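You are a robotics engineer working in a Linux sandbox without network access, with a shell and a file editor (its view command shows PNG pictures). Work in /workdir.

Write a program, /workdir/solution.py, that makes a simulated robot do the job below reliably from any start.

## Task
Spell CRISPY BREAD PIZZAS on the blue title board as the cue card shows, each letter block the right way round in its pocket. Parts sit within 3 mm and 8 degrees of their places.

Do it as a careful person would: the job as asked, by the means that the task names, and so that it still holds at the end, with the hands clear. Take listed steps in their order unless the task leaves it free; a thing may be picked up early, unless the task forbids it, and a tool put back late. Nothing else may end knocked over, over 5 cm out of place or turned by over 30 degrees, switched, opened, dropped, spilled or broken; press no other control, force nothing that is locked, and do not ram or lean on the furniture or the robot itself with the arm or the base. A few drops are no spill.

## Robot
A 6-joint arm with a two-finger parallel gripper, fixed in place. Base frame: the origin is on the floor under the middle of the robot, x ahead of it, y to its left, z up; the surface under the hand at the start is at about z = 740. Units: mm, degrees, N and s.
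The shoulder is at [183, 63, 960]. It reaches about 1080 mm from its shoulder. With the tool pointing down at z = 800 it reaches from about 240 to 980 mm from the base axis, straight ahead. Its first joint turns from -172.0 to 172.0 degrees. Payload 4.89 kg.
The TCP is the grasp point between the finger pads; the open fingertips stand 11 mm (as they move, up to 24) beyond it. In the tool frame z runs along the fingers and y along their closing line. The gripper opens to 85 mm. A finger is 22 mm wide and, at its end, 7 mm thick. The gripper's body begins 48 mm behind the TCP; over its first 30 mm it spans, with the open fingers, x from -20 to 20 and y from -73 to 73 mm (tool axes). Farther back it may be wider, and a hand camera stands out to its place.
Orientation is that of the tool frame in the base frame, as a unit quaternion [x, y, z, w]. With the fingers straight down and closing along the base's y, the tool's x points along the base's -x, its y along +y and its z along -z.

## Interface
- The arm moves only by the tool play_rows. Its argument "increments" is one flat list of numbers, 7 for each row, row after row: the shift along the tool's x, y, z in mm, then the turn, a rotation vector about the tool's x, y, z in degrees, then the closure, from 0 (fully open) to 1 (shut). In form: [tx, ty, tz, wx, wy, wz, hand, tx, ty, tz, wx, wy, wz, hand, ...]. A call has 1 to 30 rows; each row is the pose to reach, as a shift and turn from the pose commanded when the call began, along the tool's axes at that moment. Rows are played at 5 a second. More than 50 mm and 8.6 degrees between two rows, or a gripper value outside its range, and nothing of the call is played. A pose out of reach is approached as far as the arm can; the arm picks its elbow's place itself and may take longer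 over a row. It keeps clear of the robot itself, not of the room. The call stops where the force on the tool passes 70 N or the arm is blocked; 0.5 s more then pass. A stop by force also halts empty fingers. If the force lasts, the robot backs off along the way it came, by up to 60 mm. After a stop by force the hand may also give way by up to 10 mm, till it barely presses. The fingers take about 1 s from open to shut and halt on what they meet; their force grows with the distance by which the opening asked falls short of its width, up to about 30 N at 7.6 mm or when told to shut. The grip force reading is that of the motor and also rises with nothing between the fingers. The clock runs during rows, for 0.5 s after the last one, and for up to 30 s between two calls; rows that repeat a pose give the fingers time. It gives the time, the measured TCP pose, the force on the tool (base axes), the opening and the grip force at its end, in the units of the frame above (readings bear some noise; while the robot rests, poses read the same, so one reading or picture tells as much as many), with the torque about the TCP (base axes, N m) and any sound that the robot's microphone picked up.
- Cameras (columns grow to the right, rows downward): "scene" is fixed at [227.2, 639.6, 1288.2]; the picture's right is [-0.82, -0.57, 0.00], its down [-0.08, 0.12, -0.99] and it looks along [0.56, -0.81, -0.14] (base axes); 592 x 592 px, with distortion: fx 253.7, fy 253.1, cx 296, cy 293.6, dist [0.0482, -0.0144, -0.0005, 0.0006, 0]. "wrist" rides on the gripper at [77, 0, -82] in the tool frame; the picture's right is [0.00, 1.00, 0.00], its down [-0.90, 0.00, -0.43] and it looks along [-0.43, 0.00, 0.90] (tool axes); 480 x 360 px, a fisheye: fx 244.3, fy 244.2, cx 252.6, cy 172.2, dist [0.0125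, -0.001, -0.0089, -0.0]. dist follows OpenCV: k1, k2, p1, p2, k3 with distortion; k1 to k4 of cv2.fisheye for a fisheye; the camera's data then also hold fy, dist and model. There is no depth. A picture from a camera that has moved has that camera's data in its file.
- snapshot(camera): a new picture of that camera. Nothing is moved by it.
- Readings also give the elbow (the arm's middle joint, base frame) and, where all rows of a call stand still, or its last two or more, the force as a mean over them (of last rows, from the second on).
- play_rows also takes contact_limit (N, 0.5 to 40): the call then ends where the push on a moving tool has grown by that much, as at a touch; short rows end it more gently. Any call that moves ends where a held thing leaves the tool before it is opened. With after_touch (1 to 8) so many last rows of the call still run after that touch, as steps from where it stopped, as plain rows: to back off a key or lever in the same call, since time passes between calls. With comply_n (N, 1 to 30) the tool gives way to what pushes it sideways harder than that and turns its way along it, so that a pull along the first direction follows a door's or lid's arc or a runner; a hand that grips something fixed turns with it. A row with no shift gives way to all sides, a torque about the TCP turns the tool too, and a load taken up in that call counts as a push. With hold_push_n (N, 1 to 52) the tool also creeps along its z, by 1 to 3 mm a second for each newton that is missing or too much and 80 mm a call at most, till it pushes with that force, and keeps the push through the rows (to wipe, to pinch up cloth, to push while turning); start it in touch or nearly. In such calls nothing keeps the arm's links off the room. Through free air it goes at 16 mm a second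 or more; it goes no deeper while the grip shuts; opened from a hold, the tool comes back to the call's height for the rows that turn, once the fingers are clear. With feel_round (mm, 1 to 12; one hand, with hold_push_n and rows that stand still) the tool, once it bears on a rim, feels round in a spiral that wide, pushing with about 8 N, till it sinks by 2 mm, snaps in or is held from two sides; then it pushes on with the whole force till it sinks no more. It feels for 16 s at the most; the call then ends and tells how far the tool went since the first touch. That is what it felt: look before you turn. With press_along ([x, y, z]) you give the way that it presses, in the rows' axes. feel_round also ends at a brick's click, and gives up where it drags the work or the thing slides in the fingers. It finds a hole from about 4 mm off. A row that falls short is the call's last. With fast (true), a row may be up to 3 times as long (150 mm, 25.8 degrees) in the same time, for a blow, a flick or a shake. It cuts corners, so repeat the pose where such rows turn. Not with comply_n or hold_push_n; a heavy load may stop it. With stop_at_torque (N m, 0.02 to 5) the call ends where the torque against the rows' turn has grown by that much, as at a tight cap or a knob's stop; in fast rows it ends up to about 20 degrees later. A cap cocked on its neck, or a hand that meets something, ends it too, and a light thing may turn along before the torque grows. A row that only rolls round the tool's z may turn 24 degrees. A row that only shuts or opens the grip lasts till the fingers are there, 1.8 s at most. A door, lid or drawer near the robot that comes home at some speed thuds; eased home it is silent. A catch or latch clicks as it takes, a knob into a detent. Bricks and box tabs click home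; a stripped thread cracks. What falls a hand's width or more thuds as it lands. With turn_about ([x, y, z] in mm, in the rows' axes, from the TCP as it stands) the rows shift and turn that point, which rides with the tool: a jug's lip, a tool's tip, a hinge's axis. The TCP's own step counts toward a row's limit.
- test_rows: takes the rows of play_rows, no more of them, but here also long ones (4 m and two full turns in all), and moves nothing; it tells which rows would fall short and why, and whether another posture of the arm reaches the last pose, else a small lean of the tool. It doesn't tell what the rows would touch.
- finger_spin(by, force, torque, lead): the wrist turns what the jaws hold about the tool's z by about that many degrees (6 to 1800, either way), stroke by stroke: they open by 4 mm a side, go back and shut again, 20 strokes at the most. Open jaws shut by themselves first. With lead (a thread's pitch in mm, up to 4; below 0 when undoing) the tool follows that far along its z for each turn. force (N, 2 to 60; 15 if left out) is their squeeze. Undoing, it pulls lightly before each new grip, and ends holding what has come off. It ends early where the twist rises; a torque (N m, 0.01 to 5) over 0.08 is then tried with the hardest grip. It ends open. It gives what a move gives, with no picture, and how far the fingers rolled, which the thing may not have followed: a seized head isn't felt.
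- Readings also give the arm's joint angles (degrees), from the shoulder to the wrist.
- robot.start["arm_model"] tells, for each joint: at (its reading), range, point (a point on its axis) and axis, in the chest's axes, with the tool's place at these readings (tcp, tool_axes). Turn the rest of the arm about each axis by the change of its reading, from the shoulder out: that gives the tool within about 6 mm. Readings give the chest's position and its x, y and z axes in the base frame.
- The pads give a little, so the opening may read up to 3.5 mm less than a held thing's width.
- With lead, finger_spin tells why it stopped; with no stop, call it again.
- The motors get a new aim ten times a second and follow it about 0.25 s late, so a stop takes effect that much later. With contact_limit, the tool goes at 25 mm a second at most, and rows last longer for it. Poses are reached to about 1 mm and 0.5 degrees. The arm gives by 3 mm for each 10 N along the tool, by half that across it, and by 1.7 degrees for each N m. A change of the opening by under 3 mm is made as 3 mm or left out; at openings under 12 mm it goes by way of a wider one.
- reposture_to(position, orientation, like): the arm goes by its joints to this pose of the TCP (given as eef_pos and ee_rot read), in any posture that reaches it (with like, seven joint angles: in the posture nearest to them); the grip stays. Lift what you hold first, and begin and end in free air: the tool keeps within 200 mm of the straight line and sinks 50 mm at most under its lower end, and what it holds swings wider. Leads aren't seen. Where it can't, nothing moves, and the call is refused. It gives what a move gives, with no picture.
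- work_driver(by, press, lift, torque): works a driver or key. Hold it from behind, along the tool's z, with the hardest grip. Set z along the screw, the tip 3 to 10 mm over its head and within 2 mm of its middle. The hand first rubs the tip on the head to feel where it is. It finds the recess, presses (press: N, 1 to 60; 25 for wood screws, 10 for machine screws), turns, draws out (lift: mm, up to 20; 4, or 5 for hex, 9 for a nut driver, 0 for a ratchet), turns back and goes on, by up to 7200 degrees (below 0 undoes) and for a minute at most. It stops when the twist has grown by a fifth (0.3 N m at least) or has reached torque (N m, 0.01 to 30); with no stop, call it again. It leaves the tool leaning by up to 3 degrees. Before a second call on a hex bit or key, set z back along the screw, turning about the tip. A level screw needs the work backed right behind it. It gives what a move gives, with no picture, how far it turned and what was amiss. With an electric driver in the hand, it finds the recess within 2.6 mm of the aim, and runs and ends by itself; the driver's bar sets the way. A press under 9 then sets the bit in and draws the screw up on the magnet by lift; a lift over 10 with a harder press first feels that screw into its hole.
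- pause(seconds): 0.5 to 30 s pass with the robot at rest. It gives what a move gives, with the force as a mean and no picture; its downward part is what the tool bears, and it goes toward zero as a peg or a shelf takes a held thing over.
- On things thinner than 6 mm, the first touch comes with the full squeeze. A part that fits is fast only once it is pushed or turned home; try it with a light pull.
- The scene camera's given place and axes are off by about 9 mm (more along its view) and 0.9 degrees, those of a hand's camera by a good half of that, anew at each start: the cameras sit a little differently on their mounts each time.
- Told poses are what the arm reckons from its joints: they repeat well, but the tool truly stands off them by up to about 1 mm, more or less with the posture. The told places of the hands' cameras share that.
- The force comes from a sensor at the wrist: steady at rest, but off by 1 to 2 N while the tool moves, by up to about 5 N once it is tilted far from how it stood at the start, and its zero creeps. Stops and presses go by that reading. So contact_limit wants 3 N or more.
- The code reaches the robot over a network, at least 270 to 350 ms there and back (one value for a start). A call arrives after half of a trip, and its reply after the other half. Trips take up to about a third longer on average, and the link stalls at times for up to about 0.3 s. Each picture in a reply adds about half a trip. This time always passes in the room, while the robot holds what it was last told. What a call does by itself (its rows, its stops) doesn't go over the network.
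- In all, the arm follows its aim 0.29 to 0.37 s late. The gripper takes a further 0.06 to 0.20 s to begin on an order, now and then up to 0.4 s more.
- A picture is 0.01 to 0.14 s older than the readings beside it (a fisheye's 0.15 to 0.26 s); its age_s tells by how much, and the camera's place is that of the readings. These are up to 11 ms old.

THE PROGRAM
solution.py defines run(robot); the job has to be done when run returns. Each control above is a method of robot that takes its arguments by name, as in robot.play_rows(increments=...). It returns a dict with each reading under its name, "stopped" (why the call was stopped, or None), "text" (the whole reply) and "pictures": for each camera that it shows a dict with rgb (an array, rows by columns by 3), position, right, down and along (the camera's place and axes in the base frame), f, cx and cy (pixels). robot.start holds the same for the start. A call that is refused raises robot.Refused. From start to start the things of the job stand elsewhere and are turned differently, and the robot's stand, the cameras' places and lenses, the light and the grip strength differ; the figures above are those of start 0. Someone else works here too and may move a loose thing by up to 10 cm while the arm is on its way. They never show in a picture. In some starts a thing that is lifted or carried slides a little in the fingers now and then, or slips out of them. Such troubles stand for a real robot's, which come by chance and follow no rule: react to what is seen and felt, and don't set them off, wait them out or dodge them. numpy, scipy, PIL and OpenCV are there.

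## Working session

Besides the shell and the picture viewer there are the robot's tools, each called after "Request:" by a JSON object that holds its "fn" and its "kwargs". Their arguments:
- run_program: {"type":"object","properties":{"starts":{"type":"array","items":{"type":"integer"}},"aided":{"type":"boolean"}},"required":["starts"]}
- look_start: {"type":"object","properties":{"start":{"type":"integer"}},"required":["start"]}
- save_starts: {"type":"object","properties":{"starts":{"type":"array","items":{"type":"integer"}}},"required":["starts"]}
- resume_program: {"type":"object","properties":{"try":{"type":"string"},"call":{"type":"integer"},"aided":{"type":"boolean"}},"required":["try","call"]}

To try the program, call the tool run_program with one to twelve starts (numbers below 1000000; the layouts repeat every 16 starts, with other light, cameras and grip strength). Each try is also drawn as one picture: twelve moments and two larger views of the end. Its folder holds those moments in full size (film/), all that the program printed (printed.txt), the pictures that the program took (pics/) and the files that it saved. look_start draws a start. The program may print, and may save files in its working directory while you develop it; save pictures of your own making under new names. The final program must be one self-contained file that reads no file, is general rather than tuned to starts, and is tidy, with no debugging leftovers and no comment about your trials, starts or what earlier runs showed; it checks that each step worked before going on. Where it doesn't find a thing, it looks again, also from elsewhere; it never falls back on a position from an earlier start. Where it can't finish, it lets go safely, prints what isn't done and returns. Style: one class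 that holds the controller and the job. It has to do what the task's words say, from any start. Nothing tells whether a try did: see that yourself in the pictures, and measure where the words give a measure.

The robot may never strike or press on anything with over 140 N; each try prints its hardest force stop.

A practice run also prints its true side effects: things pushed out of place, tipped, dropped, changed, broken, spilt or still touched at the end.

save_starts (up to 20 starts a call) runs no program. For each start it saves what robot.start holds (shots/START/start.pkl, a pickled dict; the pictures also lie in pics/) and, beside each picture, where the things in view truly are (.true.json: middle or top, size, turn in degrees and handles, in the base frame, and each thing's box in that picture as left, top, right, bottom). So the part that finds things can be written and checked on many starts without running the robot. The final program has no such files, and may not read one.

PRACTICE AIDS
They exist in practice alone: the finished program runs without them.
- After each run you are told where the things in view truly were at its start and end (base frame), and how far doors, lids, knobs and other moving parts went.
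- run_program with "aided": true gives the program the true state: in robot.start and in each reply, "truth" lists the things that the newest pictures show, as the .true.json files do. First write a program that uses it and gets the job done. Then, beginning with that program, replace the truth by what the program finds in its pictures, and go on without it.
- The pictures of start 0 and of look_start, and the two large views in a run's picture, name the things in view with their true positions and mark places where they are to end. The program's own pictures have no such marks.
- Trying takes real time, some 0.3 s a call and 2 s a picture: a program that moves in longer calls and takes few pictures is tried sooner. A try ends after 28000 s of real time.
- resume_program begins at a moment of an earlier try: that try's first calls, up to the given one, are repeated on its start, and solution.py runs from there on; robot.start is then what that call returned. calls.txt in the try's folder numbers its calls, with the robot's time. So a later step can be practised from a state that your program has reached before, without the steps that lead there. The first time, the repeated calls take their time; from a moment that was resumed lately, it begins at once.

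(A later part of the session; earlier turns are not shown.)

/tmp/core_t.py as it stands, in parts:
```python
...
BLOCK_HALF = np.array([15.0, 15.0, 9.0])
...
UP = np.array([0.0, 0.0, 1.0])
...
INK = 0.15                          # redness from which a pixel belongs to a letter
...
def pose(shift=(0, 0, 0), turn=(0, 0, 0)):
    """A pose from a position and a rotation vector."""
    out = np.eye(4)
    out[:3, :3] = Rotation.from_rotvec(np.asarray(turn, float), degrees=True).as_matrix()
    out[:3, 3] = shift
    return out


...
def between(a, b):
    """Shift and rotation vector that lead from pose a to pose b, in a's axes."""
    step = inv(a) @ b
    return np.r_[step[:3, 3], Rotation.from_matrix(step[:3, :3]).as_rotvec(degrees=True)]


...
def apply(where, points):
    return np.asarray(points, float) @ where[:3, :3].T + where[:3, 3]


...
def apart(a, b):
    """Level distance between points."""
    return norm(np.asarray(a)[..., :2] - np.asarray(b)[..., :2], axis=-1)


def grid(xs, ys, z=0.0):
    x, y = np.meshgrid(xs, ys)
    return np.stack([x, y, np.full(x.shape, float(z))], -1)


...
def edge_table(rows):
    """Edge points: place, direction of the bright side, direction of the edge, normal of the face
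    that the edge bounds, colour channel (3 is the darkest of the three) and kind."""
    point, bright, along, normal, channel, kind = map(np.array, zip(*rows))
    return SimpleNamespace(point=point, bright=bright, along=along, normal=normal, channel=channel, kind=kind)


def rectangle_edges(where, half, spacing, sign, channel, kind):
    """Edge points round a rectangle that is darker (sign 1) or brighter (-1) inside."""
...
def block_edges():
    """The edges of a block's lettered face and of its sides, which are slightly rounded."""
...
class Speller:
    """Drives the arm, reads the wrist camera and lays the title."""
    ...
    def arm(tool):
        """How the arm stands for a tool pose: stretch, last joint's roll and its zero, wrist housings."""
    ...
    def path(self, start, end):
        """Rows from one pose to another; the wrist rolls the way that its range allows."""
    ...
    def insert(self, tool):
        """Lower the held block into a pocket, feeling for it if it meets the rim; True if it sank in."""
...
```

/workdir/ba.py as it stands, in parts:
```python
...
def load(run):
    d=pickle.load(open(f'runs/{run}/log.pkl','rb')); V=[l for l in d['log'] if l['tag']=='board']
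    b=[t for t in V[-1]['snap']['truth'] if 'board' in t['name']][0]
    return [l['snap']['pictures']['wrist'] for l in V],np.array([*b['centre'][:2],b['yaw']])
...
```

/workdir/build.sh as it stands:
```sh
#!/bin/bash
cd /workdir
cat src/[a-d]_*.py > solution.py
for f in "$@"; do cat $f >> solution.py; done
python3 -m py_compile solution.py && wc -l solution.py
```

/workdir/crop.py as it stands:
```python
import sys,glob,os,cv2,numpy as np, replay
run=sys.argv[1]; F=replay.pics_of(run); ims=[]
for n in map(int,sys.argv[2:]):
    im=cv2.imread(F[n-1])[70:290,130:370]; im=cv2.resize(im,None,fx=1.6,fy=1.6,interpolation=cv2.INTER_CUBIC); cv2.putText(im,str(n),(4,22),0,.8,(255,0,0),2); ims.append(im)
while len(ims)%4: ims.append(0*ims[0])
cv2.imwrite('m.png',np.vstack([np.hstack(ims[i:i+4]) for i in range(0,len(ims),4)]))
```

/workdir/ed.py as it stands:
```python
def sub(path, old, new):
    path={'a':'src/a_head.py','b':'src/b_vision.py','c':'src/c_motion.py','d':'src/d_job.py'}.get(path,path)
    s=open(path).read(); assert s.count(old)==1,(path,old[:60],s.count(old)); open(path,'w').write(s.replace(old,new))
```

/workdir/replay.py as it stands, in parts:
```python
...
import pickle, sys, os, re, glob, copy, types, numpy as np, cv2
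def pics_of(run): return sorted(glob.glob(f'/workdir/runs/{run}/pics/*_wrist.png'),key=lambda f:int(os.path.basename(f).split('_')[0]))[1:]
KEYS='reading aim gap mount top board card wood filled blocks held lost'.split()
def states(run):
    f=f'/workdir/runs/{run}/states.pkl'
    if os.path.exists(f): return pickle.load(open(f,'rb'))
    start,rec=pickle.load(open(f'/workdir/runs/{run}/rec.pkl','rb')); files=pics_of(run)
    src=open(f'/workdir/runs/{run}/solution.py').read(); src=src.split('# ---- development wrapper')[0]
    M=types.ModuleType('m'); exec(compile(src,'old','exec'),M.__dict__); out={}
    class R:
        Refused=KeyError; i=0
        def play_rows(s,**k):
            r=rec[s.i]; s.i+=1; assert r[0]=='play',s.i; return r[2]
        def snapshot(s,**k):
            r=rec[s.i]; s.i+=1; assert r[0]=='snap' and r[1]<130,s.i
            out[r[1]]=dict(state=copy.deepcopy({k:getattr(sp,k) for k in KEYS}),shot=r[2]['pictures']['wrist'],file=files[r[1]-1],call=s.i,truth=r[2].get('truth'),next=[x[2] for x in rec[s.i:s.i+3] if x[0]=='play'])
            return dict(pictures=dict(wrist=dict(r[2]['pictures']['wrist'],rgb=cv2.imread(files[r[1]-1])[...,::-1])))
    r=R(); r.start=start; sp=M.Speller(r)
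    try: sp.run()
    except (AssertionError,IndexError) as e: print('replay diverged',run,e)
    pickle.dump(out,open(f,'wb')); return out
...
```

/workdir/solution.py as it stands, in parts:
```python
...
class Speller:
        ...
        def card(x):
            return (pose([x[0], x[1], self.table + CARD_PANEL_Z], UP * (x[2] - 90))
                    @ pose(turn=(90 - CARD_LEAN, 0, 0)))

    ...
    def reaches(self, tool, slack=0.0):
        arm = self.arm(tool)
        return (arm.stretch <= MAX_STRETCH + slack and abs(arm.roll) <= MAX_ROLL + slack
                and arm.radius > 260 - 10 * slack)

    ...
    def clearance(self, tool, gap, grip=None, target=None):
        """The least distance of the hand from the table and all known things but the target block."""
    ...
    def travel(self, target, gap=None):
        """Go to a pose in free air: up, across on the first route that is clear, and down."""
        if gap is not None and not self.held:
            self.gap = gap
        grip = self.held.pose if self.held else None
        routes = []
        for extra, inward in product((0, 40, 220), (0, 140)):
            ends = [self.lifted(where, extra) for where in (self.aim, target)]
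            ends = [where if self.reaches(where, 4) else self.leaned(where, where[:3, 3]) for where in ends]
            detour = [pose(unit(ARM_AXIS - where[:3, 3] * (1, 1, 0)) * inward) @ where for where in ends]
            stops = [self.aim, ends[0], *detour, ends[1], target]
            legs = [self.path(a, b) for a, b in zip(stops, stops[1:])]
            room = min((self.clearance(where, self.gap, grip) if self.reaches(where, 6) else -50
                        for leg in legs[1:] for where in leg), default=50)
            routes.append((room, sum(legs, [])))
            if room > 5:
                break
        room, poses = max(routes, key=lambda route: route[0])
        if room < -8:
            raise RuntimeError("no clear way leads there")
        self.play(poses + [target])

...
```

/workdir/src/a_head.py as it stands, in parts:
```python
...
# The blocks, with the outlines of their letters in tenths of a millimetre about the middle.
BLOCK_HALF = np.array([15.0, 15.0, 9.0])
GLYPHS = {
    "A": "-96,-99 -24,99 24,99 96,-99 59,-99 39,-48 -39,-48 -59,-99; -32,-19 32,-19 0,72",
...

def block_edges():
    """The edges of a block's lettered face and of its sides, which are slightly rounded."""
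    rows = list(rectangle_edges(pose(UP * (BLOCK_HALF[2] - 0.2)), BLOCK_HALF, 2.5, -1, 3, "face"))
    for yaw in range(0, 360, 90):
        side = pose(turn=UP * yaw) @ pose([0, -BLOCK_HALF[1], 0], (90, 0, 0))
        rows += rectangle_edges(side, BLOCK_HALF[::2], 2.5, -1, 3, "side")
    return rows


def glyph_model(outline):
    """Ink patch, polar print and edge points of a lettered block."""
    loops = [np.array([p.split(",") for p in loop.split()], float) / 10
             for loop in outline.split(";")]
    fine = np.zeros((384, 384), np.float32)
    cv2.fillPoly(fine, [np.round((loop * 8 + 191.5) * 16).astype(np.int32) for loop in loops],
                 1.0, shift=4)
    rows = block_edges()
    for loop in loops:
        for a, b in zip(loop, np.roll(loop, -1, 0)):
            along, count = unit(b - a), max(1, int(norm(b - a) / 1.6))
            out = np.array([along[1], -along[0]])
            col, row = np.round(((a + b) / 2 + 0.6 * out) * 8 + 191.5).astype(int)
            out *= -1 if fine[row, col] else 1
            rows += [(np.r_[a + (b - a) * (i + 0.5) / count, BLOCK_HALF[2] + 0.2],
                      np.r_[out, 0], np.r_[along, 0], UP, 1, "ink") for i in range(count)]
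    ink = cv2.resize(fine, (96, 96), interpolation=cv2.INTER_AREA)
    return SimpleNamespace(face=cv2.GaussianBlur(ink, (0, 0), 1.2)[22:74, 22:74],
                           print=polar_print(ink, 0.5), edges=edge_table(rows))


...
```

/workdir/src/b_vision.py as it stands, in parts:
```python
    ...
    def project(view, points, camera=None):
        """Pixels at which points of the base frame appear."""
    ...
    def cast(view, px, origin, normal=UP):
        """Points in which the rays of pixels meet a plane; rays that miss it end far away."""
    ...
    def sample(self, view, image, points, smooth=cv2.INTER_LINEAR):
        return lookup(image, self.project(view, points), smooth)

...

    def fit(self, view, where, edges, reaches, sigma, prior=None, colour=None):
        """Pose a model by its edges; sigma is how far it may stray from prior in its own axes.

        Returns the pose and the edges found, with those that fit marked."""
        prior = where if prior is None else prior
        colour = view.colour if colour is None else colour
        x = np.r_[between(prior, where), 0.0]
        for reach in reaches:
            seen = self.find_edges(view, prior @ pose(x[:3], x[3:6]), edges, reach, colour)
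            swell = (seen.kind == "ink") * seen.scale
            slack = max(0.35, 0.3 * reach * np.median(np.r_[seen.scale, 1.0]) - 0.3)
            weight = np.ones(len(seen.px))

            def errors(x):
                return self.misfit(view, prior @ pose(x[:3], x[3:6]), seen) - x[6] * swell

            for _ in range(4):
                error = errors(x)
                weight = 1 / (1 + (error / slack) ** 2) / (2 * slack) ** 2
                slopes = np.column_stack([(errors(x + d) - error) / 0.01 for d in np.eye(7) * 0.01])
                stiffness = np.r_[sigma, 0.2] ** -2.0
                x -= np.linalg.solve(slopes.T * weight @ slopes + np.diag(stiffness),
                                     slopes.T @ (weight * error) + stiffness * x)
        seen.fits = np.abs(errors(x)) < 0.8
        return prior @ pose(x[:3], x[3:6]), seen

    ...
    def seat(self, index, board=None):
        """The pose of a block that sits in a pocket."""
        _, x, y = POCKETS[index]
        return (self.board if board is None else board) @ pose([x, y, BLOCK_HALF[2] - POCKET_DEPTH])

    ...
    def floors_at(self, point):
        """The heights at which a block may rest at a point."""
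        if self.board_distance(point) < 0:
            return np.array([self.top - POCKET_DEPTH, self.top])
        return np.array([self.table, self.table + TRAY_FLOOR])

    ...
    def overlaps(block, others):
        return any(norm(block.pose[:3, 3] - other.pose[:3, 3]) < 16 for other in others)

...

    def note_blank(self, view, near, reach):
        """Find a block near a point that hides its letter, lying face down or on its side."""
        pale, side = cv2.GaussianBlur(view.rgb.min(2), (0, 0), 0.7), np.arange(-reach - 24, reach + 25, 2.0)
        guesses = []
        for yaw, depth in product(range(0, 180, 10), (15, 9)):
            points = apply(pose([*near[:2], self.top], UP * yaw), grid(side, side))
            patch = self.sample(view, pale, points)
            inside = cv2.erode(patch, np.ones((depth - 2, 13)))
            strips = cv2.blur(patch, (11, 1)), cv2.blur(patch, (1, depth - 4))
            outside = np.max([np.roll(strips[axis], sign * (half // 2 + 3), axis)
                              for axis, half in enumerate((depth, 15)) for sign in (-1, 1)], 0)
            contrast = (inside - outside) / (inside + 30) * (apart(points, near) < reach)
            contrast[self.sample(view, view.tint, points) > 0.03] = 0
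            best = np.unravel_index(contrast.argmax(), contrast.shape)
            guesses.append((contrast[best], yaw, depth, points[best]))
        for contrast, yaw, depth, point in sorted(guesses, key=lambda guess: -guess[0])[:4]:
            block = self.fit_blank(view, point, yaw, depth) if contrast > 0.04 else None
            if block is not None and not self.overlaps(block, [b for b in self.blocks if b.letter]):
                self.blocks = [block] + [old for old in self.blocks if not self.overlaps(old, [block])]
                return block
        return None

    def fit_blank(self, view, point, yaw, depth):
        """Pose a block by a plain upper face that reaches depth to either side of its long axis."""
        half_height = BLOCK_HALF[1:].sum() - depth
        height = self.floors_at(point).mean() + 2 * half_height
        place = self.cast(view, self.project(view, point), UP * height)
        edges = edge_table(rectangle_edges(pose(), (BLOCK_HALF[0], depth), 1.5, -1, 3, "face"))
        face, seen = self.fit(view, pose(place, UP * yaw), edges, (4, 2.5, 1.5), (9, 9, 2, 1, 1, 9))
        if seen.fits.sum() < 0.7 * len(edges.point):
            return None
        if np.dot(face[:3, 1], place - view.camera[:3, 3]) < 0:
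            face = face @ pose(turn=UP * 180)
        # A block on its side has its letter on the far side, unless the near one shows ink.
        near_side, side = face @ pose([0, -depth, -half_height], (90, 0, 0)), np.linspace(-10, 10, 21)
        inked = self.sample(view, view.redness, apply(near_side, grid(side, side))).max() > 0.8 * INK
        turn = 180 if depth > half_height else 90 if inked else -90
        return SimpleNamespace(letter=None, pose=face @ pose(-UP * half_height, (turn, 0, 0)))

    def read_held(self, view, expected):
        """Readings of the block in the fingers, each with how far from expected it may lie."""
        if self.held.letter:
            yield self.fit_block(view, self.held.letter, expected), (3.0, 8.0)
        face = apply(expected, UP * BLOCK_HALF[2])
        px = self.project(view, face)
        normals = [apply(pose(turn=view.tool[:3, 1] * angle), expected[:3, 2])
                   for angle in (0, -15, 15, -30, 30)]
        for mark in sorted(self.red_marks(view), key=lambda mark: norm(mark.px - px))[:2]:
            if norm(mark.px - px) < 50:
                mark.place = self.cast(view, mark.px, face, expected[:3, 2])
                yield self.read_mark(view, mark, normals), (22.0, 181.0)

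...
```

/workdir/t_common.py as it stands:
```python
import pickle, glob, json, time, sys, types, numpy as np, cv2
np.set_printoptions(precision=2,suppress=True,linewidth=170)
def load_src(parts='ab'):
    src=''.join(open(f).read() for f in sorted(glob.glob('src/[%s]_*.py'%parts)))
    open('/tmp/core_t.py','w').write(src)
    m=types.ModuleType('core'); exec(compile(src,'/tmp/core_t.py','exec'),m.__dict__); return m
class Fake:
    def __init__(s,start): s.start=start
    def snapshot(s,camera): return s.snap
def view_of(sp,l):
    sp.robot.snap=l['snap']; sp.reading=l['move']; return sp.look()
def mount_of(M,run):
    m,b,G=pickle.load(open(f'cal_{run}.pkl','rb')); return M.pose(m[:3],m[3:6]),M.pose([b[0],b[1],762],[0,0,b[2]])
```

```bash
cd /workdir && cp -r src src_bak_012 && cat > /tmp/e.py <<'EOF'
import sys,re; sys.path.insert(0,'/workdir')
from ed import sub
sub('a','''def block_edges():
    """The edges of a block's lettered face and of its sides, which are slightly rounded."""
    rows = list(rectangle_edges(pose(UP * (BLOCK_HALF[2] - 0.2)), BLOCK_HALF, 2.5, -1, 3, "face"))
    for yaw in range(0, 360, 90):
        side = pose(turn=UP * yaw) @ pose([0, -BLOCK_HALF[1], 0], (90, 0, 0))
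        rows += rectangle_edges(side, BLOCK_HALF[::2], 2.5, -1, 3, "side")
    return rows
''','''def block_edges(half):
    """The edges of a block's upper face and of its sides, which are slightly rounded."""
    rows = list(rectangle_edges(pose(UP * (half[2] - 0.2)), half, 2.5, -1, 3, "face"))
    for yaw in range(0, 360, 90):
        width, depth = half[1::-1] if yaw % 180 else half[:2]
        side = pose(turn=UP * yaw) @ pose([0, -depth, 0], (90, 0, 0))
        rows += rectangle_edges(side, (width, half[2]), 2.5, -1, 3, "side")
    return rows
''')
sub('a','rows = block_edges()','rows = block_edges(BLOCK_HALF)')
sub('a','''BLOCK_HALF = np.array([15.0, 15.0, 9.0])
''','''BLOCK_HALF, ON_SIDE_HALF = np.array([15.0, 15.0, 9.0]), np.array([15.0, 9.0, 15.0])
''')
sub('b','''    def fit(self, view, where, edges, reaches, sigma, prior=None, colour=None):
        """Pose a model by its edges; sigma is how far it may stray from prior in its own axes.
''','''    def fit(self, view, guess, edges, reaches, sigma, colour=None):
        """Pose a model by its edges; sigma is how far it may stray from the guess in its own axes.
''')
sub('b','''        prior = where if prior is None else prior
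''','')
sub('b','x = np.r_[between(prior, where), 0.0]','x = np.zeros(7)')
s=open('/workdir/src/b_vision.py').read().replace('prior @','guess @')
a=s.index('    def note_blank('); b=s.index('    def read_held(')
s=s[:a]+'''    def note_blank(self, view, near, reach):
        """Find a block near a point that hides its letter, lying face down or on its side."""
        pale = cv2.GaussianBlur(view.rgb.min(2), (0, 0), 0.7) * (view.redness < INK)
        side = np.arange(-reach - 24, reach + 25, 2.0)
        stances = [*product([BLOCK_HALF], range(0, 90, 10)), *product([ON_SIDE_HALF], range(0, 180, 10))]
        guesses = []
        for half, yaw in stances:
            width, depth, height = half.astype(int)
            plane = pose([*near[:2], self.floors_at(near).mean() + 2 * height], UP * yaw)
            points = apply(plane, grid(side, side))
            patch = self.sample(view, pale, points)
            inside = cv2.erode(patch, np.ones((depth - 2, width - 2)))
            strips = cv2.blur(patch, (width - 4, 1)), cv2.blur(patch, (1, depth - 4))
            outside = np.max([np.roll(strips[axis], sign * (span // 2 + 3), axis)
                              for axis, span in enumerate((depth, width)) for sign in (-1, 1)], 0)
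            contrast = (inside - outside) / (inside + 30) * (apart(points, near) < reach)
            contrast[self.sample(view, view.tint, points) > 0.03] = 0
            best = np.unravel_index(contrast.argmax(), contrast.shape)
            guesses.append((contrast[best], points[best], yaw, half))
        guesses.sort(key=lambda guess: -guess[0])
        known = [b for b in self.blocks if b.letter] + [SimpleNamespace(pose=self.seat(i)) for i in self.filled]
        found = [block for contrast, *guess in guesses[:4] if contrast > 0.04
                 for block in self.fit_blank(view, *guess) if not self.overlaps(block, known)]
        block = max(found, key=lambda block: block.match, default=None)
        if block is not None:
            self.blocks = [block] + [old for old in self.blocks if not self.overlaps(old, [block])]
        return block

    def fit_blank(self, view, point, yaw, half):
        """The ways, level or leaning, in which a block with a plain upper face fits a picture."""
        place = self.cast(view, self.project(view, point), UP * (self.floors_at(point).mean() + 2 * half[2]))
        edges = edge_table(block_edges(half))
        for lean in ((0, 0), (15, 0), (-15, 0), (0, 15), (0, -15)):
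            play, favour = (10, 1.0) if any(lean) else (1, 1.25)
            guess = pose(place, UP * yaw) @ pose(turn=(*lean, 0)) @ pose(-UP * half[2])
            where, seen = self.fit(view, guess, edges, (4, 3, 2, 1.5), (9, 9, 4, play, play, 9))
            match = favour * seen.fits.sum()
            if match < 0.95 * (edges.kind == "face").sum():
                continue
            if np.dot(where[:3, 1], place - view.camera[:3, 3]) < 0:
                where = where @ pose(turn=UP * 180)
            # A block on its side has its letter on the far side, unless the near one shows ink.
            near_side, side = where @ pose([0, -half[1], 0], (90, 0, 0)), np.linspace(-10, 10, 21)
            inked = self.sample(view, view.redness, apply(near_side, grid(side, side))).max() > 0.8 * INK
            turn = 180 if half is BLOCK_HALF else 90 if inked else -90
            yield SimpleNamespace(letter=None, pose=where @ pose(turn=(turn, 0, 0)), match=match)

'''+s[b:]
open('/workdir/src/b_vision.py','w').write(s)
EOF
python3 /tmp/e.py && time python3 t17.py
```

```text
('level', 'close') 1/0 1/1 1/0 1/1 1/0 0/0 2/0 1/0 3/0 2/1 1/0 5/66 1/1 1/0 1/0 2/1 1/0 1/0 1/0 1/0 3/0 2/0 3/0 2/0 1/0 2/0 1/0 1/0 1/0 2/0 2/0 1/0 2/1 1/0 3/0 1/0 2/0 1/0 1/0 2/0 1/0 2/0 2/0 1/0 2/0 1/0 2/0 0/0 2/0 1/0 1/0 1/1 1/0 2/1 1/0 1/0 2/0 2/0
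('level', 'far') 1/0 1/0 2/0 1/0 1/0 1/0 1/0 1/0 - 2/0 1/0 1/0
('level', 'near') 3/0 1/0 1/0 2/0 1/0 1/1 1/0 1/3 2/0 1/0 2/0 2/1 1/0 1/0 2/0 2/0 1/0 2/0 2/0 1/0 1/0 1/0 1/0 1/0 1/0 1/0 3/0 2/1 1/0 1/0 1/0 1/0 1/0 1/0 1/0 1/0 1/0 2/0 1/0 1/0 2/0 1/1 1/1
('start26 s t70', 'close') 2/0
('start26 s t70', 'near') 3/2 3/0
('start28 b t140', 'close') 1/11 1/15 3/0 3/31 4/6 3/55 - 2/5 - - 2/5 2/4
('start28 b t140', 'far') 1/9 4/5 3/4 3/31 - - 3/31 3/5 - - 4/17 - - - 1/13 2/2 - - - - - 2/2 - -
('start28 b t140', 'near') - 3/3 3/10 - - 2/10 3/2 - 3/1 4/3 - 5/24
('start34 r t50', 'close') -
('start34 r t50', 'near') 4/5 1/1
('start37 s t80', 'close') 8/6 2/0 2/0 2/0 - 5/5 3/2 2/0 - 4/3 2/0 4/3
('start37 s t80', 'near') 1/1 - 5/4 3/1 4/0 - 4/0 1/1 1/1 2/0 6/7 5/7
false 1 [('012_start28', 204, [624.0, 86.0, 759.0])] time 0.26
real	1m21.111s
user	1m21.150s
sys	0m0.128s
```

```bash
cd /workdir && ./build.sh dev_tail.py && sed -n 205,212p runs/012_start28/calls.txt | cut -c1-150; grep -n "pic 40 \|pic 39 " runs/012_start37/log.txt | cut -c1-120
```

```text
1463 solution.py
205 395.7 s play_rows
206 397.8 s play_rows
207 399.3 s play_rows
208 400.4 s play_rows
209 402.4 s play_rows
210 402.8 s snapshot
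211 408.1 s play_rows
212 411.7 s play_rows
147:   observe -> view(board=True held=False seated=[] loose=AYS) pic 39 call 149 board P([ 759.4 -120.5  762.4] y-95.3 
155:   observe -> view(board=True held=False seated=[] loose=) pic 40 call 157 board P([ 759.4 -120.5  762.4] y-95.3 t0.
```

Request:
{"fn": "resume_program", "kwargs": {"try": "012_start28", "call": 210, "aided": true}}

```text
start 28: the program ran to its end; ended at 1064 s after 306 calls; force stops 0; side effects: none; picture: runs/013_start28/film.png
truly, at the start (base frame, mm): blue title board middle [641.0, -63.0, 751.0], turned -93.0 degrees; letter c block middle [671.0, 193.0, 753.0], turned -170.0 degrees; letter r block middle [582.0, -413.0, 753.0], turned -171.0 degrees; letter i block middle [732.0, 226.0, 753.0], turned -97.0 degrees; letter s block middle [572.0, -294.0, 753.0], turned -165.0 degrees; letter p block middle [518.0, -390.0, 753.0], turned -93.0 degrees; letter y block middle [696.0, -284.0, 753.0], turned -177.0 degrees; letter b block middle [609.0, 161.0, 753.0], turned -92.0 degrees; letter r block middle [608.0, 225.0, 753.0], turned -11.0 degrees; letter e block middle [795.0, 194.0, 753.0], turned 172.0 degrees; letter a block middle [636.0, -317.0, 753.0], turned -81.0 degrees; letter d block middle [671.0, 133.0, 753.0], turned -88.0 degrees; letter p block middle [670.0, 253.0, 753.0], turned -79.0 degrees; letter i block middle [705.0, -403.0, 753.0], turned -2.0 degrees; letter z block middle [513.0, -326.0, 753.0], turned -165.0 degrees; letter z block middle [733.0, 162.0, 753.0], turned 5.0 degrees
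truly, at the end (base frame, mm): blue title board middle [637.0, -66.0, 751.0], turned -93.0 degrees; letter c block middle [683.0, 26.0, 765.0], turned -93.0 degrees; letter r block middle [624.0, -27.0, 765.0], turned -93.0 degrees; letter i block middle [678.0, -49.0, 765.0], turned -93.0 degrees; letter s block middle [676.0, -87.0, 765.0], turned -93.0 degrees; letter p block middle [571.0, 33.0, 765.0], turned -94.0 degrees; letter y block middle [672.0, -163.0, 765.0], turned -93.0 degrees; letter b block middle [626.0, 11.0, 765.0], turned -93.0 degrees; letter r block middle [680.0, -12.0, 765.0], turned -93.0 degrees; letter e block middle [622.0, -65.0, 765.0], turned -93.0 degrees; letter a block middle [619.0, -103.0, 765.0], turned -93.0 degrees; letter d block middle [618.0, -140.0, 765.0], turned -94.0 degrees; letter p block middle [674.0, -125.0, 765.0], turned -93.0 degrees; letter i block middle [569.0, -5.0, 765.0], turned -93.0 degrees; letter z block middle [565.0, -80.0, 765.0], turned -92.0 degrees; letter z block middle [566.0, -42.0, 765.0], turned -94.0 degrees
Setback: a move fell short: None
Setback: a move fell short: None
Setback: a move fell short: None
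Setback: a move fell short: None
Setback: a move fell short: None
Setback: a move fell short: None
Setback: a move fell short: None
The title is laid.
```

```bash
cd /workdir && python3 lg2.py 013_start28 | cut -c1-2500; grep -n -B6 -A3 "fell short" runs/013_start28/log.txt | cut -c1-170 | head -70
```

```text
===== 013_start28
 FB search..10..........20..........30..........40..=F Y(676,-161,764 t0).? P(678,-122,764 t0).? S(679,-83,764 t0).? I(681,-50,770 t0).? R(683,-13,770 t0).? C(686,30,764 t0).? R..50. E... A... D..~.60 P..~. I..~. Z... Z.70.~!FEEL [0.3 3.3 3.4]. A..~. S..~. search..80.bB=T None(634,87,759 t84).b.B down. None(518,126,750 t180).B down. None(524,132,754 t90).B down. None(488,102,752 t90).B ! descend RuntimeError('a move fell short: None') ! pick RuntimeError('a move fell short: None') None(488,102,755 t90) ! look_closely RuntimeError('a move fell short: None') ! pick RuntimeError('a move fell short: None') None(488,102,755 t90) ! look_closely RuntimeError('a move fell short: None') ! pick RuntimeError('a move fell short: None') None(488,102,755 t90) ! look_closely RuntimeError('a move fell short: None') ! pick RuntimeError('a move fell short: None') None(488,102,755 t90) ! look_closely RuntimeError('a move fell short: None') ! pick RuntimeError('a move fell short: None') None(488,102,755 t90) ! look_closely RuntimeError('a move fell short: None') ! pick RuntimeError('a move fell short: None') None(488,102,755 t90).90B down. None(525,156,750 t0)... INSPECT c. c. c. c. c.
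cpu 21 sim 1063.7 calls 306 pics 99
230- plan_grip -> grip(side 90 pitch 50 gap 44 z 23.0 room 6.1) 
231- > pick (None:P([488.  101.7 751.7] y-123.2 t90.0), grip(side 90 pitch 50 gap 44 z 23.0 room 6.1))
232-   observe -> view(board=False held=False seated=[] loose=I) pic 89 call 263
233-   note_blank -> None:P([488.  101.5 755.1] y-122.3 t89.9) 
234-   look_closely -> None:P([488.  101.5 755.1] y-122.3 t89.9) 
235-   plan_grip -> grip(side 270 pitch 40 gap 44 z 23.0 room 2.5) 
236:   ! descend RuntimeError('a move fell short: None')
237: ! pick RuntimeError('a move fell short: None')
238- plan_grip -> grip(side 270 pitch 40 gap 44 z 23.0 room 2.5) 
239- > pick (None:P([488.  101.5 755.1] y-122.3 t89.9), grip(side 270 pitch 40 gap 44 z 23.0 room 2.5))
240:   ! look_closely RuntimeError('a move fell short: None')
241: ! pick RuntimeError('a move fell short: None')
242- plan_grip -> grip(side 270 pitch 40 gap 44 z 23.0 room 2.5) 
243- > pick (None:P([488.  101.5 755.1] y-122.3 t89.9), grip(side 270 pitch 40 gap 44 z 23.0 room 2.5))
244:   ! look_closely RuntimeError('a move fell short: None')
245: ! pick RuntimeError('a move fell short: None')
246- plan_grip -> grip(side 270 pitch 40 gap 44 z 23.0 room 2.5) 
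247- > pick (None:P([488.  101.5 755.1] y-122.3 t89.9), grip(side 270 pitch 40 gap 44 z 23.0 room 2.5))
248:   ! look_closely RuntimeError('a move fell short: None')
249: ! pick RuntimeError('a move fell short: None')
250- plan_grip -> grip(side 270 pitch 40 gap 44 z 23.0 room 2.5) 
251- > pick (None:P([488.  101.5 755.1] y-122.3 t89.9), grip(side 270 pitch 40 gap 44 z 23.0 room 2.5))
252:   ! look_closely RuntimeError('a move fell short: None')
253: ! pick RuntimeError('a move fell short: None')
254- plan_grip -> grip(side 270 pitch 40 gap 44 z 23.0 room 2.5) 
255- > pick (None:P([488.  101.5 755.1] y-122.3 t89.9), grip(side 270 pitch 40 gap 44 z 23.0 room 2.5))
256:   ! look_closely RuntimeError('a move fell short: None')
257: ! pick RuntimeError('a move fell short: None')
258- plan_grip -> grip(side 270 pitch 40 gap 44 z 23.0 room 2.5) 
259- > pick (None:P([488.  101.5 755.1] y-122.3 t89.9), grip(side 270 pitch 40 gap 44 z 23.0 room 2.5))
260-   observe -> view(board=False held=False seated=[] loose=) pic 90 call 272
```

```bash
cd /workdir && python3 - <<'EOF'
from t_common import *
M=load_src('abcd')
s,rec=pickle.load(open('runs/013_start28/rec.pkl','rb'))
print(rec[262][0], rec[261][2].keys())
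for i in range(258,276):
    r=rec[i]
    if r[0]!='play': print(i,'snap'); continue
    o=r[2]; T=M.pose(o['eef_pos']); T[:3,:3]=M.Rotation.from_quat(o['ee_rot']).as_matrix(); a=M.Speller.arm(T)
    ja=[v for k,v in o.items() if 'joint' in k][0]
    inc=np.reshape(r[1]['increments'],(-1,7))
    print(i,len(inc),o['time_s'],o['eef_pos'],'z',T[:3,2],'roll %.0f'%a.roll,ja,o['ft_force'],inc[-1][:6].round())
EOF
ls runs/013_start28; grep -n "" runs/013_start28/calls.txt | tail -45 | head -14 | cut -c1-200
```

```text
snap dict_keys(['stopped', 'time_s', 'eef_pos', 'ee_rot', 'ft_force', 'ft_torque', 'finger_gap', 'grip_force', 'joint angles', 'elbow', "joints allow a turn about the tool's z of", 'chest position', 'chest axes', 'truth'])
258 16 968.2 [475.9, 109.5, 769.7] z [ 0.54 -0.35 -0.77] roll 37 [11.4, 38.1, 0.0, 146.3, 215.4, 116.7, 37.1] [-0.4, -0.3, -0.5] [36.  0. 43.  0.  0. -0.]
259 1 969.8 [475.9, 109.5, 769.7] z [ 0.54 -0.35 -0.76] roll 37 [11.4, 38.1, 0.0, 146.3, 215.4, 116.7, 37.1] [-0.5, -0.2, -0.5] [ 0. -0. -0.  0.  0.  0.]
260 2 971.1 [475.8, 109.5, 825.0] z [ 0.54 -0.35 -0.76] roll 37 [11.4, 24.5, 0.0, 147.3, 202.8, 116.7, 37.1] [-0.7, -0.6, -1.6] [-36.   0. -42.   0.   0.   0.]
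261 7 973.5 [488.1, 102.3, 823.6] z [-0. -0. -1.] roll 29 [-4.2, 11.1, 0.0, 131.4, 142.4, 90.2, 29.0] [-0.8, -0.4, -0.1] [-10.   0.  11.   0.  40.   0.]
262 snap
263 20 978.9 [346.4, 71.3, 864.1] z [ 0.28 -0.18 -0.94] roll -47 [-4.8, -19.4, 0.0, 159.2, 157.4, 99.2, -47.4] [-0.8, -0.5, -1.0] [ 104. -104.  -40.   26.  -21. -102.]
264 15 982.9 [492.3, 58.7, 824.1] z [ 0.03  0.18 -0.98] roll -144 [-16.3, 9.6, 0.0, 133.8, 141.8, 79.5, -144.5] [-1.3, -0.4, -0.2] [-96. -85.  82. -19. -22. -84.]
265 1 984.0 [492.3, 58.7, 825.1] z [ 0.03  0.18 -0.98] roll -144 [-16.3, 9.4, 0.0, 133.7, 141.6, 79.5, -144.4] [-1.3, -0.3, -0.3] [-0. -0. -1. -0.  0.  0.]
266 4 985.8 [494.1, 80.3, 825.5] z [ 0.    0.09 -1.  ] roll -148 [-10.0, 10.4, 0.0, 131.9, 141.7, 85.1, -148.1] [-0.9, -0.4, -0.4] [-16. -14.   4.  -5.   3. -10.]
267 2 987.1 [492.6, 87.3, 825.7] z [ 0.    0.07 -1.  ] roll -149 [-8.5, 10.5, 0.0, 131.9, 141.9, 86.1, -149.1] [-1.1, -0.6, -0.5] [-5. -4.  1. -1.  1. -3.]
268 2 988.5 [491.8, 92.0, 825.3] z [ 0.    0.05 -1.  ] roll -150 [-7.2, 10.6, 0.0, 131.7, 142.0, 87.3, -150.0] [-0.9, -0.5, -0.3] [-4. -3.  1. -1.  1. -2.]
269 2 989.9 [490.7, 94.0, 824.5] z [-0.    0.03 -1.  ] roll -151 [-6.4, 10.8, 0.0, 131.5, 142.0, 88.2, -151.0] [-1.0, -0.4, -0.3] [-3. -2.  1. -1.  0. -1.]
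270 2 991.2 [490.5, 96.5, 824.5] z [-0.    0.02 -1.  ] roll -151 [-5.6, 11.0, 0.0, 131.3, 141.9, 89.0, -151.3] [-0.8, -0.4, -0.6] [-2. -1.  0. -0.  0. -1.]
271 snap
272 8 994.7 [473.9, 109.0, 826.7] z [ 0.64 -0.39 -0.66] roll -140 [14.1, 33.4, 0.0, 148.4, 220.7, 122.4, -140.1] [-0.4, -0.5, -1.1] [-20.  -1.  -2.   3.  50.   2.]
273 16 998.8 [473.8, 110.3, 770.7] z [ 0.65 -0.39 -0.65] roll -140 [14.7, 47.6, 0.0, 145.8, 232.4, 123.1, -139.9] [-1.0, -0.8, -1.0] [-43.   4.  36.   0.   0.  -0.]
274 1 1000.5 [473.8, 110.3, 770.7] z [ 0.64 -0.4  -0.65] roll -140 [14.8, 47.2, 0.0, 145.8, 231.5, 123.3, -140.0] [-0.7, -0.8, -1.2] [-0. -0.  0. -0.  0.  0.]
275 2 1001.8 [473.1, 109.6, 818.8] z [ 0.64 -0.4  -0.65] roll -140 [14.7, 35.5, 0.0, 147.9, 222.0, 123.2, -140.0] [-0.9, -0.9, -1.7] [ 36.  -3. -31.   0.  -0.  -0.]
calls.txt
film
film.png
log.txt
pics
printed.txt
rec.pkl
solution.py
472:472 973.5 s play_rows
473:473 973.9 s snapshot
474:474 978.9 s play_rows
475:475 982.9 s play_rows
476:476 984.0 s play_rows
477:477 985.8 s play_rows
478:478 987.1 s play_rows
479:479 988.5 s play_rows
480:480 989.9 s play_rows
481:481 991.2 s play_rows
482:482 991.6 s snapshot
483:483 994.7 s play_rows
484:484 998.8 s play_rows
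485:485 1000.5 s play_rows
```

```bash
cd /workdir && python3 - <<'EOF'
from t_common import *
M=load_src('abcd')
s,rec=pickle.load(open('runs/013_start28/rec.pkl','rb'))
print([(j['range']) for j in s['arm_model']['joints']] if 'arm_model' in s and 'joints' in s['arm_model'] else s.get('arm_model'))
def T(o):
    t=M.pose(o['eef_pos']); t[:3,:3]=M.Rotation.from_quat(o['ee_rot']).as_matrix(); return t
for i,j in ((263,261),(264,263),(266,265)):
    t0=T(rec[j][2])
    for row in np.reshape(rec[i][1]['increments'],(-1,7)):
        p=t0@M.pose(row[:3],row[3:6]); a=M.Speller.arm(p)
        print(i,p[:3,3].round(),p[:3,2].round(2),'roll %.0f rad %.0f str %.0f'%(a.roll,a.radius,a.stretch))
    print(rec[i][2]["joints allow a turn about the tool's z of"])
EOF
grep -l "fell short" runs/*/log.txt runs/*/printed.txt
```

```text
{'at': [-32.84, -10.54, 0.0, 108.81, 98.18, 89.92, -32.79], 'range': [[-170.0, 170.0], [-95.0, 112.0], [0.0, 0.0], [2.0, 164.0], [-66.0, 273.0], [-170.0, 170.0], [-175.0, 175.0]], 'point': [[60.0, 0.0, 0.0], [134.8, 115.9, 0.0], [134.8, 115.9, 0.0], [-1.5, 48.0, 417.8], [324.4, -162.3, 361.4], [393.3, -55.6, 361.4], [477.2, -109.7, 261.3]], 'axis': [[0.0, 0.0, 1.0], [0.5423, 0.8402, 0.0], [0.0, 0.0, 0.0], [0.5423, 0.8402, 0.0], [-0.5423, -0.8402, 0.0], [-0.8402, 0.5423, 0.0016], [-0.0006, 0.002, -1.0]], 'slides': [False, False, False, False, False, False, False], 'tcp': [477.1, -109.4, 119.2], 'tool_axes': [[-1.0, 0.0009, 0.0006], [0.0009, 1.0, 0.002], [-0.0006, 0.002, -1.0]]}
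263 [488. 102. 863.] [-0. -0. -1.] roll 29 rad 442 str 353
263 [454.  94. 864.] [-0. -0. -1.] roll 27 rad 407 str 320
263 [420.  86. 864.] [-0. -0. -1.] roll 25 rad 372 str 287
263 [386.  78. 864.] [-0. -0. -1.] roll 23 rad 337 str 255
263 [352.  70. 864.] [-0. -0. -1.] roll 21 rad 302 str 225
263 [352.  70. 864.] [ 0.02 -0.02 -1.  ] roll 14 rad 296 str 218
263 [351.  70. 864.] [ 0.05 -0.03 -1.  ] roll 8 rad 291 str 212
263 [350.  70. 864.] [ 0.07 -0.05 -1.  ] roll 2 rad 285 str 205
263 [350.  71. 864.] [ 0.1  -0.07 -0.99] roll -5 rad 280 str 198
263 [349.  71. 864.] [ 0.13 -0.09 -0.99] roll -11 rad 274 str 191
263 [349.  71. 864.] [ 0.16 -0.1  -0.98] roll -17 rad 269 str 184
263 [348.  71. 864.] [ 0.18 -0.12 -0.98] roll -24 rad 264 str 177
263 [348.  71. 864.] [ 0.21 -0.14 -0.97] roll -30 rad 259 str 170
263 [347.  72. 864.] [ 0.24 -0.16 -0.96] roll -36 rad 254 str 163
263 [347.  72. 864.] [ 0.27 -0.17 -0.95] roll -43 rad 249 str 156
263 [346.  72. 864.] [ 0.3  -0.19 -0.94] roll -49 rad 245 str 149
263 [346.  72. 864.] [ 0.33 -0.21 -0.92] roll -55 rad 241 str 142
263 [345.  72. 864.] [ 0.35 -0.23 -0.91] roll -62 rad 237 str 135
263 [345.  73. 864.] [ 0.38 -0.24 -0.89] roll -68 rad 233 str 128
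263 [344.  73. 864.] [ 0.41 -0.26 -0.88] roll -74 rad 230 str 122
[220.0, -120.0]
264 [346.  69. 874.] [ 0.28 -0.18 -0.94] roll -48 rad 246 str 158
264 [358.  68. 873.] [ 0.26 -0.15 -0.95] roll -56 rad 257 str 169
264 [370.  66. 872.] [ 0.24 -0.12 -0.96] roll -65 rad 269 str 182
264 [382.  65. 871.] [ 0.22 -0.09 -0.97] roll -73 rad 283 str 195
264 [395.  63. 871.] [ 0.2  -0.06 -0.98] roll -82 rad 297 str 210
264 [407.  62. 870.] [ 0.18 -0.03 -0.98] roll -90 rad 311 str 224
264 [419.  60. 869.] [ 0.16  0.   -0.99] roll -98 rad 327 str 239
264 [431.  59. 868.] [ 0.13  0.03 -0.99] roll -106 rad 342 str 255
264 [443.  57. 867.] [ 0.11  0.06 -0.99] roll -114 rad 359 str 271
264 [455.  56. 866.] [ 0.09  0.09 -0.99] roll -122 rad 375 str 287
264 [467.  54. 865.] [ 0.07  0.12 -0.99] roll -130 rad 392 str 304
264 [479.  53. 864.] [ 0.04  0.15 -0.99] roll -138 rad 409 str 321
264 [491.  51. 863.] [ 0.02  0.18 -0.98] roll -146 rad 426 str 338
264 [492.  58. 824.] [ 0.02  0.18 -0.98] roll -144 rad 427 str 324
264 [492.  58. 824.] [ 0.02  0.18 -0.98] roll -144 rad 427 str 324
[320.0, -30.0]
266 [492.  59. 826.] [ 0.03  0.18 -0.98] roll -144 rad 426 str 323
266 [493.  70. 826.] [ 0.02  0.14 -0.99] roll -146 rad 431 str 328
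266 [494.  81. 825.] [ 0.01  0.09 -1.  ] roll -148 rad 436 str 334
266 [494.  81. 825.] [ 0.01  0.09 -1.  ] roll -148 rad 436 str 334
[320.0, -20.0]
runs/013_start28/log.txt
runs/013_start28/printed.txt
```

```bash
cd /workdir && cat > /tmp/t.py <<'EOF'
import sys; sys.path.insert(0,'/workdir')
from t_common import *
import replay, itertools
run='013_start28'
start,rec=pickle.load(open(f'runs/{run}/rec.pkl','rb')); files=replay.pics_of(run); print(len(files), sum(r[0]=='snap' for r in rec))
n=sum(r[0]=='snap' for r in rec); files=files[-n:]
src=open(f'runs/{run}/solution.py').read().split('# ---- development wrapper')[0]
src=src.replace("            if room > 5:\n","            if self.robot.i==263: print(extra,inward,[ (round(self.clearance(w,self.gap,grip)),self.reaches(w,6)) for leg in legs[1:] for w in leg], self.card[:3,3])\n            if room > 5:\n")
M=types.ModuleType('m'); exec(compile(src,'old','exec'),M.__dict__)
class R:
    Refused=KeyError; i=0
    def play_rows(s,**k):
        r=rec[s.i]; s.i+=1; assert r[0]=='play' and s.i<264,s.i; return r[2]
    def snapshot(s,**k):
        r=rec[s.i]; s.i+=1; assert r[0]=='snap',s.i
        return dict(pictures=dict(wrist=dict(r[2]['pictures']['wrist'],rgb=cv2.imread(files[r[1]-1])[...,::-1])))
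r=R(); r.start=start; sp=M.Speller(r)
try: sp.run()
except AssertionError as e: print('end',e)
EOF
python3 /tmp/t.py
```

```text
99 99
0 0 [(9, np.True_), (7, np.True_), (5, np.True_), (4, np.True_), (2, np.True_), (0, np.True_), (-2, np.True_), (-5, np.True_), (-7, np.True_), (-8, np.True_), (-9, np.True_), (-9, np.True_), (-8, np.True_), (-8, np.True_), (-9, np.True_), (-8, np.True_), (-9, np.True_), (-7, np.True_), (-8, np.True_), (-6, np.True_), (-4, np.True_), (-2, np.True_), (0, np.True_), (1, np.True_), (2, np.True_), (2, np.True_)] [ 891.1  -137.29  822.25]
0 140 [(-8, np.True_), (0, np.True_), (28, np.True_), (58, np.True_), (58, np.True_), (57, np.True_), (56, np.True_), (56, np.True_), (55, np.True_), (54, np.True_), (52, np.True_), (51, np.True_), (50, np.True_), (50, np.True_), (49, np.True_), (48, np.True_), (48, np.True_), (47, np.True_), (46, np.True_), (46, np.True_), (45, np.True_), (45, np.True_), (46, np.True_), (46, np.True_), (47, np.True_), (49, np.True_), (51, np.True_), (53, np.True_), (55, np.True_), (58, np.True_), (33, np.True_), (2, np.True_), (-8, np.True_), (2, np.True_)] [ 891.1  -137.29  822.25]
40 0 [(20, np.True_), (22, np.True_), (22, np.True_), (19, np.True_), (17, np.True_), (14, np.True_), (11, np.True_), (8, np.True_), (6, np.True_), (4, np.True_), (1, np.True_), (0, np.True_), (0, np.True_), (0, np.True_), (0, np.True_), (0, np.True_), (-1, np.True_), (0, np.True_), (1, np.True_), (3, np.True_), (5, np.True_), (8, np.True_), (12, np.True_), (15, np.True_), (18, np.True_), (21, np.True_), (2, np.True_)] [ 891.1  -137.29  822.25]
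40 140 [(8, np.True_), (18, np.True_), (42, np.True_), (70, np.True_), (72, np.True_), (74, np.True_), (76, np.True_), (78, np.True_), (81, np.True_), (84, np.True_), (86, np.True_), (89, np.True_), (90, np.True_), (89, np.True_), (89, np.True_), (87, np.True_), (85, np.True_), (83, np.True_), (82, np.True_), (80, np.True_), (79, np.True_), (79, np.True_), (78, np.True_), (78, np.True_), (78, np.True_), (78, np.True_), (79, np.True_), (80, np.True_), (81, np.True_), (82, np.True_), (51, np.True_), (25, np.True_), (9, np.True_), (21, np.True_), (2, np.True_)] [ 891.1  -137.29  822.25]
220 0 [(266, np.True_), (266, np.True_), (266, np.True_), (266, np.True_), (267, np.True_), (268, np.True_), (269, np.True_), (268, np.True_), (268, np.True_), (267, np.True_), (266, np.True_), (266, np.True_), (265, np.True_), (264, np.True_), (263, np.True_), (263, np.True_), (262, np.True_), (262, np.True_), (262, np.True_), (262, np.True_), (263, np.True_), (264, np.True_), (265, np.True_), (266, np.True_), (268, np.True_), (270, np.True_), (235, np.True_), (117, np.True_), (81, np.True_), (48, np.True_), (18, np.True_), (2, np.True_)] [ 891.1  -137.29  822.25]
220 140 [(271, np.True_), (278, np.True_), (278, np.True_), (278, np.True_), (278, np.True_), (277, np.True_), (276, np.True_), (275, np.True_), (275, np.True_), (273, np.True_), (272, np.True_), (271, np.True_), (270, np.True_), (269, np.True_), (269, np.True_), (268, np.True_), (268, np.True_), (267, np.True_), (266, np.True_), (266, np.True_), (265, np.True_), (265, np.True_), (266, np.True_), (266, np.True_), (267, np.True_), (269, np.True_), (271, np.True_), (273, np.True_), (275, np.True_), (278, np.True_), (278, np.True_), (278, np.True_), (276, np.True_), (270, np.True_), (235, np.True_), (117, np.True_), (81, np.True_), (48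, np.True_), (18, np.True_), (2, np.True_)] [ 891.1  -137.29  822.25]
end 264
```

```bash
cd /workdir && sed -i 's/^except AssertionError as e: print(.end.,e)/except AssertionError as e: print([(b.letter,b.pose[:3,3],round(M.tilt(b.pose[:3,2])),M.underside(b.pose),getattr(b,"match",0)) for b in sp.blocks])/; s/if self.robot.i==263: print/if 0: print/' /tmp/t.py && python3 /tmp/t.py && python3 crop.py 013_start28 81 82 83 84 85 86 87 88 89 90 91 92
```

```text
99 99
[(None, array([487.97, 101.54, 755.1 ]), 90, np.float64(740.0736243140128), np.float64(32.5)), ('I', array([458.53, 114.44, 811.36]), 59, np.float64(788.8786639919282), 0.8817470605854885), ('T', array([795.37, 134.72, 752.25]), 0, np.float64(743.2472994169491), 0.9612812958391473)]
```

View /workdir/m.png

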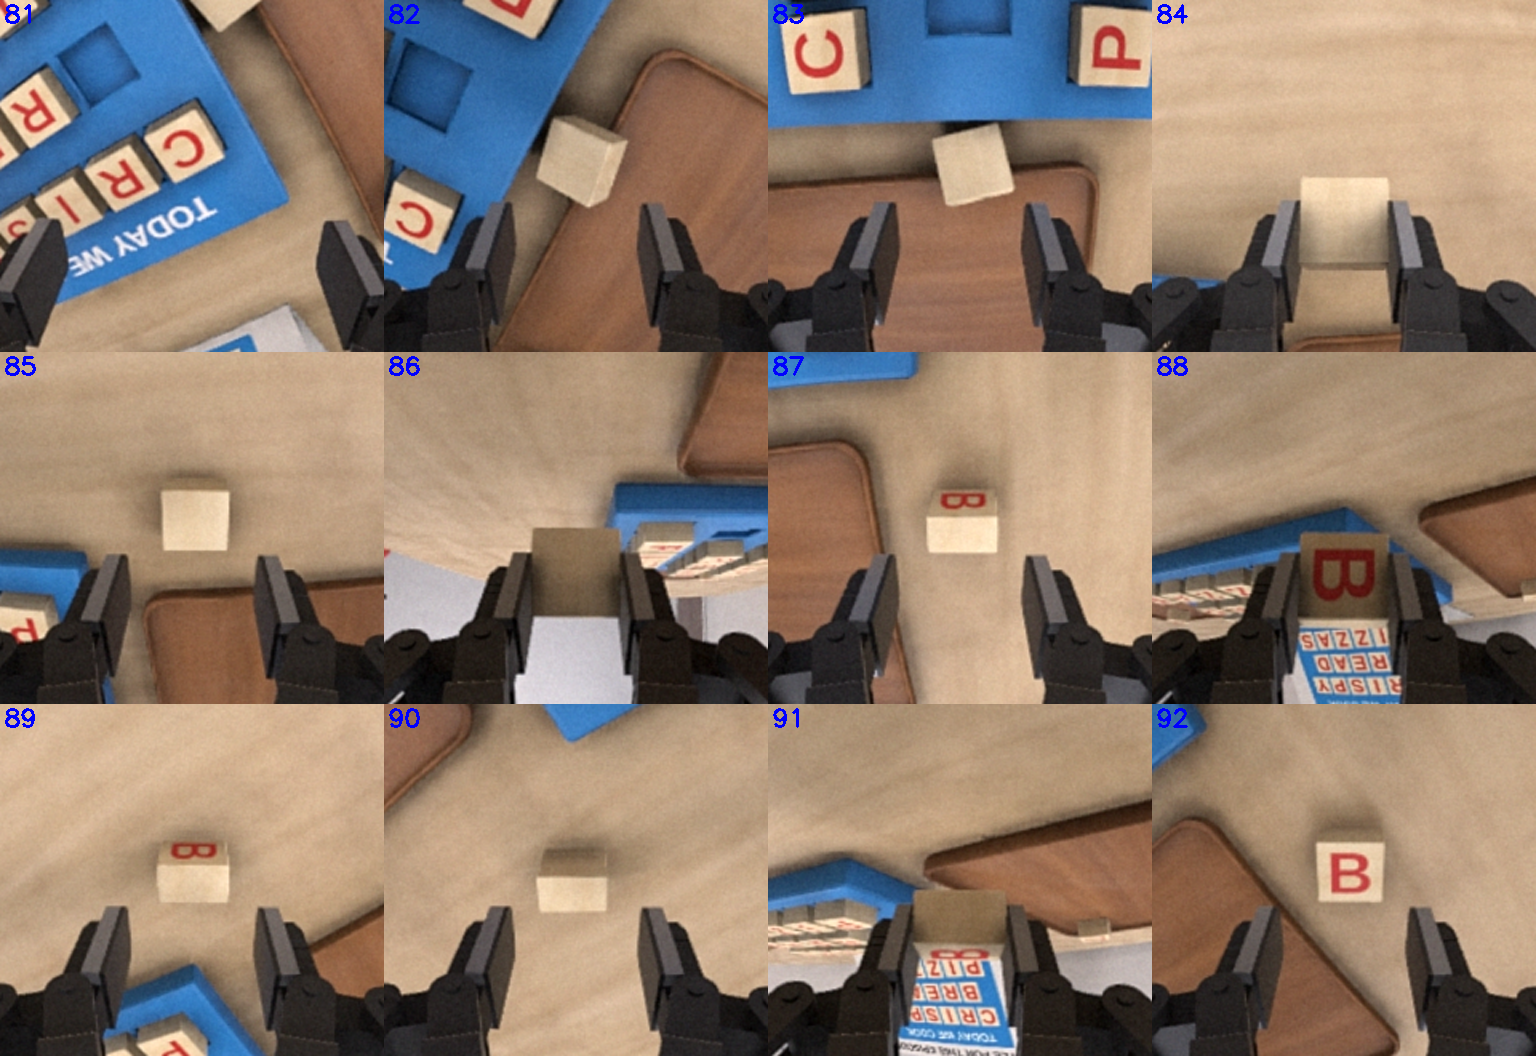

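```bash
cd /workdir && sed -n 196,232p runs/013_start28/log.txt | cut -c1-190
```

```text
   observe -> view(board=True held=False seated=[0, 1, 11, 12] loose=) pic 83 call 229 board P([637.  -65.4 761.3] y-93.2 t0.0)
   note_blank -> None:P([628.6  84.7 756.9] y9.9 t156.4) 
   look_closely -> None:P([628.6  84.7 756.9] y9.9 t156.4) 
   plan_grip -> grip(side 90 pitch 140 gap 44 z 23.0 room 4.8) 
   descend -> None err [-0.  -0.2 -0. ] F [-0.1, -0.2, -0.3]
 > deliver ()
   > set_down ()
     observe -> view(board=False held=False seated=[] loose=) pic 84 call 235 held None [   0.2    0.     0.1 -104.1  104.1  -37.9]
     descend -> 12.1 err [ 0.1  0.2 12.1] F [-1.0, 0.6, 2.6]
     release -> None:P([518.1 126.2 750.4] y-93.0 t179.9) 
 plan_grip -> grip(side 90 pitch 140 gap 44 z 23.0 room 2.8) 
 > pick (None:P([518.1 126.2 750.4] y-93.0 t179.9), grip(side 90 pitch 140 gap 44 z 23.0 room 2.8))
   observe -> view(board=False held=False seated=[] loose=) pic 85 call 240
   note_blank -> None:P([518.7 125.7 748.7] y176.8 t179.7) 
   look_closely -> None:P([518.7 125.7 748.7] y176.8 t179.7) 
   plan_grip -> grip(side 0 pitch 140 gap 44 z 23.0 room 2.9) 
   descend -> None err [ 0.2 -0.3 -0.3] F [-1.4, 0.5, 2.1]
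 > deliver ()
   > set_down ()
     observe -> view(board=False held=False seated=[] loose=) pic 86 call 246 held None [ -0.4   0.   -0.1   0.  140.    0. ]
     descend -> 10.1 err [ 0.1  0.2 10.1] F [-0.4, -0.1, 1.3]
     release -> None:P([524.  132.2 754.4] y-168.2 t89.9) 
 plan_grip -> grip(side 180 pitch 50 gap 44 z 23.0 room 8.7) 
 > pick (None:P([524.  132.2 754.4] y-168.2 t89.9), grip(side 180 pitch 50 gap 44 z 23.0 room 8.7))
   observe -> view(board=False held=False seated=[] loose=) pic 87 call 252
   note_blank -> None:P([524.6 133.9 752.1] y-2.1 t89.4) 
   look_closely -> None:P([524.6 133.9 752.1] y-2.1 t89.4) 
   plan_grip -> grip(side 90 pitch 50 gap 44 z 23.0 room 6.7) 
   descend -> None err [-0.   0.3  0.4] F [-1.7, -0.5, 0.5]
 > deliver ()
   > set_down ()
     observe -> view(board=False held=False seated=[] loose=) pic 88 call 258 held None [ -0.5   0.   -0.1  39.  -39.  -83.7]
     descend -> 7.4 err [-0.1 -0.4  7.4] F [-0.4, -0.3, -0.5]
     release -> None:P([488.  101.7 751.7] y-123.2 t90.0) 
 plan_grip -> grip(side 90 pitch 50 gap 44 z 23.0 room 6.1) 
 > pick (None:P([488.  101.7 751.7] y-123.2 t90.0), grip(side 90 pitch 50 gap 44 z 23.0 room 6.1))
   observe -> view(board=False held=False seated=[] loose=I) pic 89 call 263
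```

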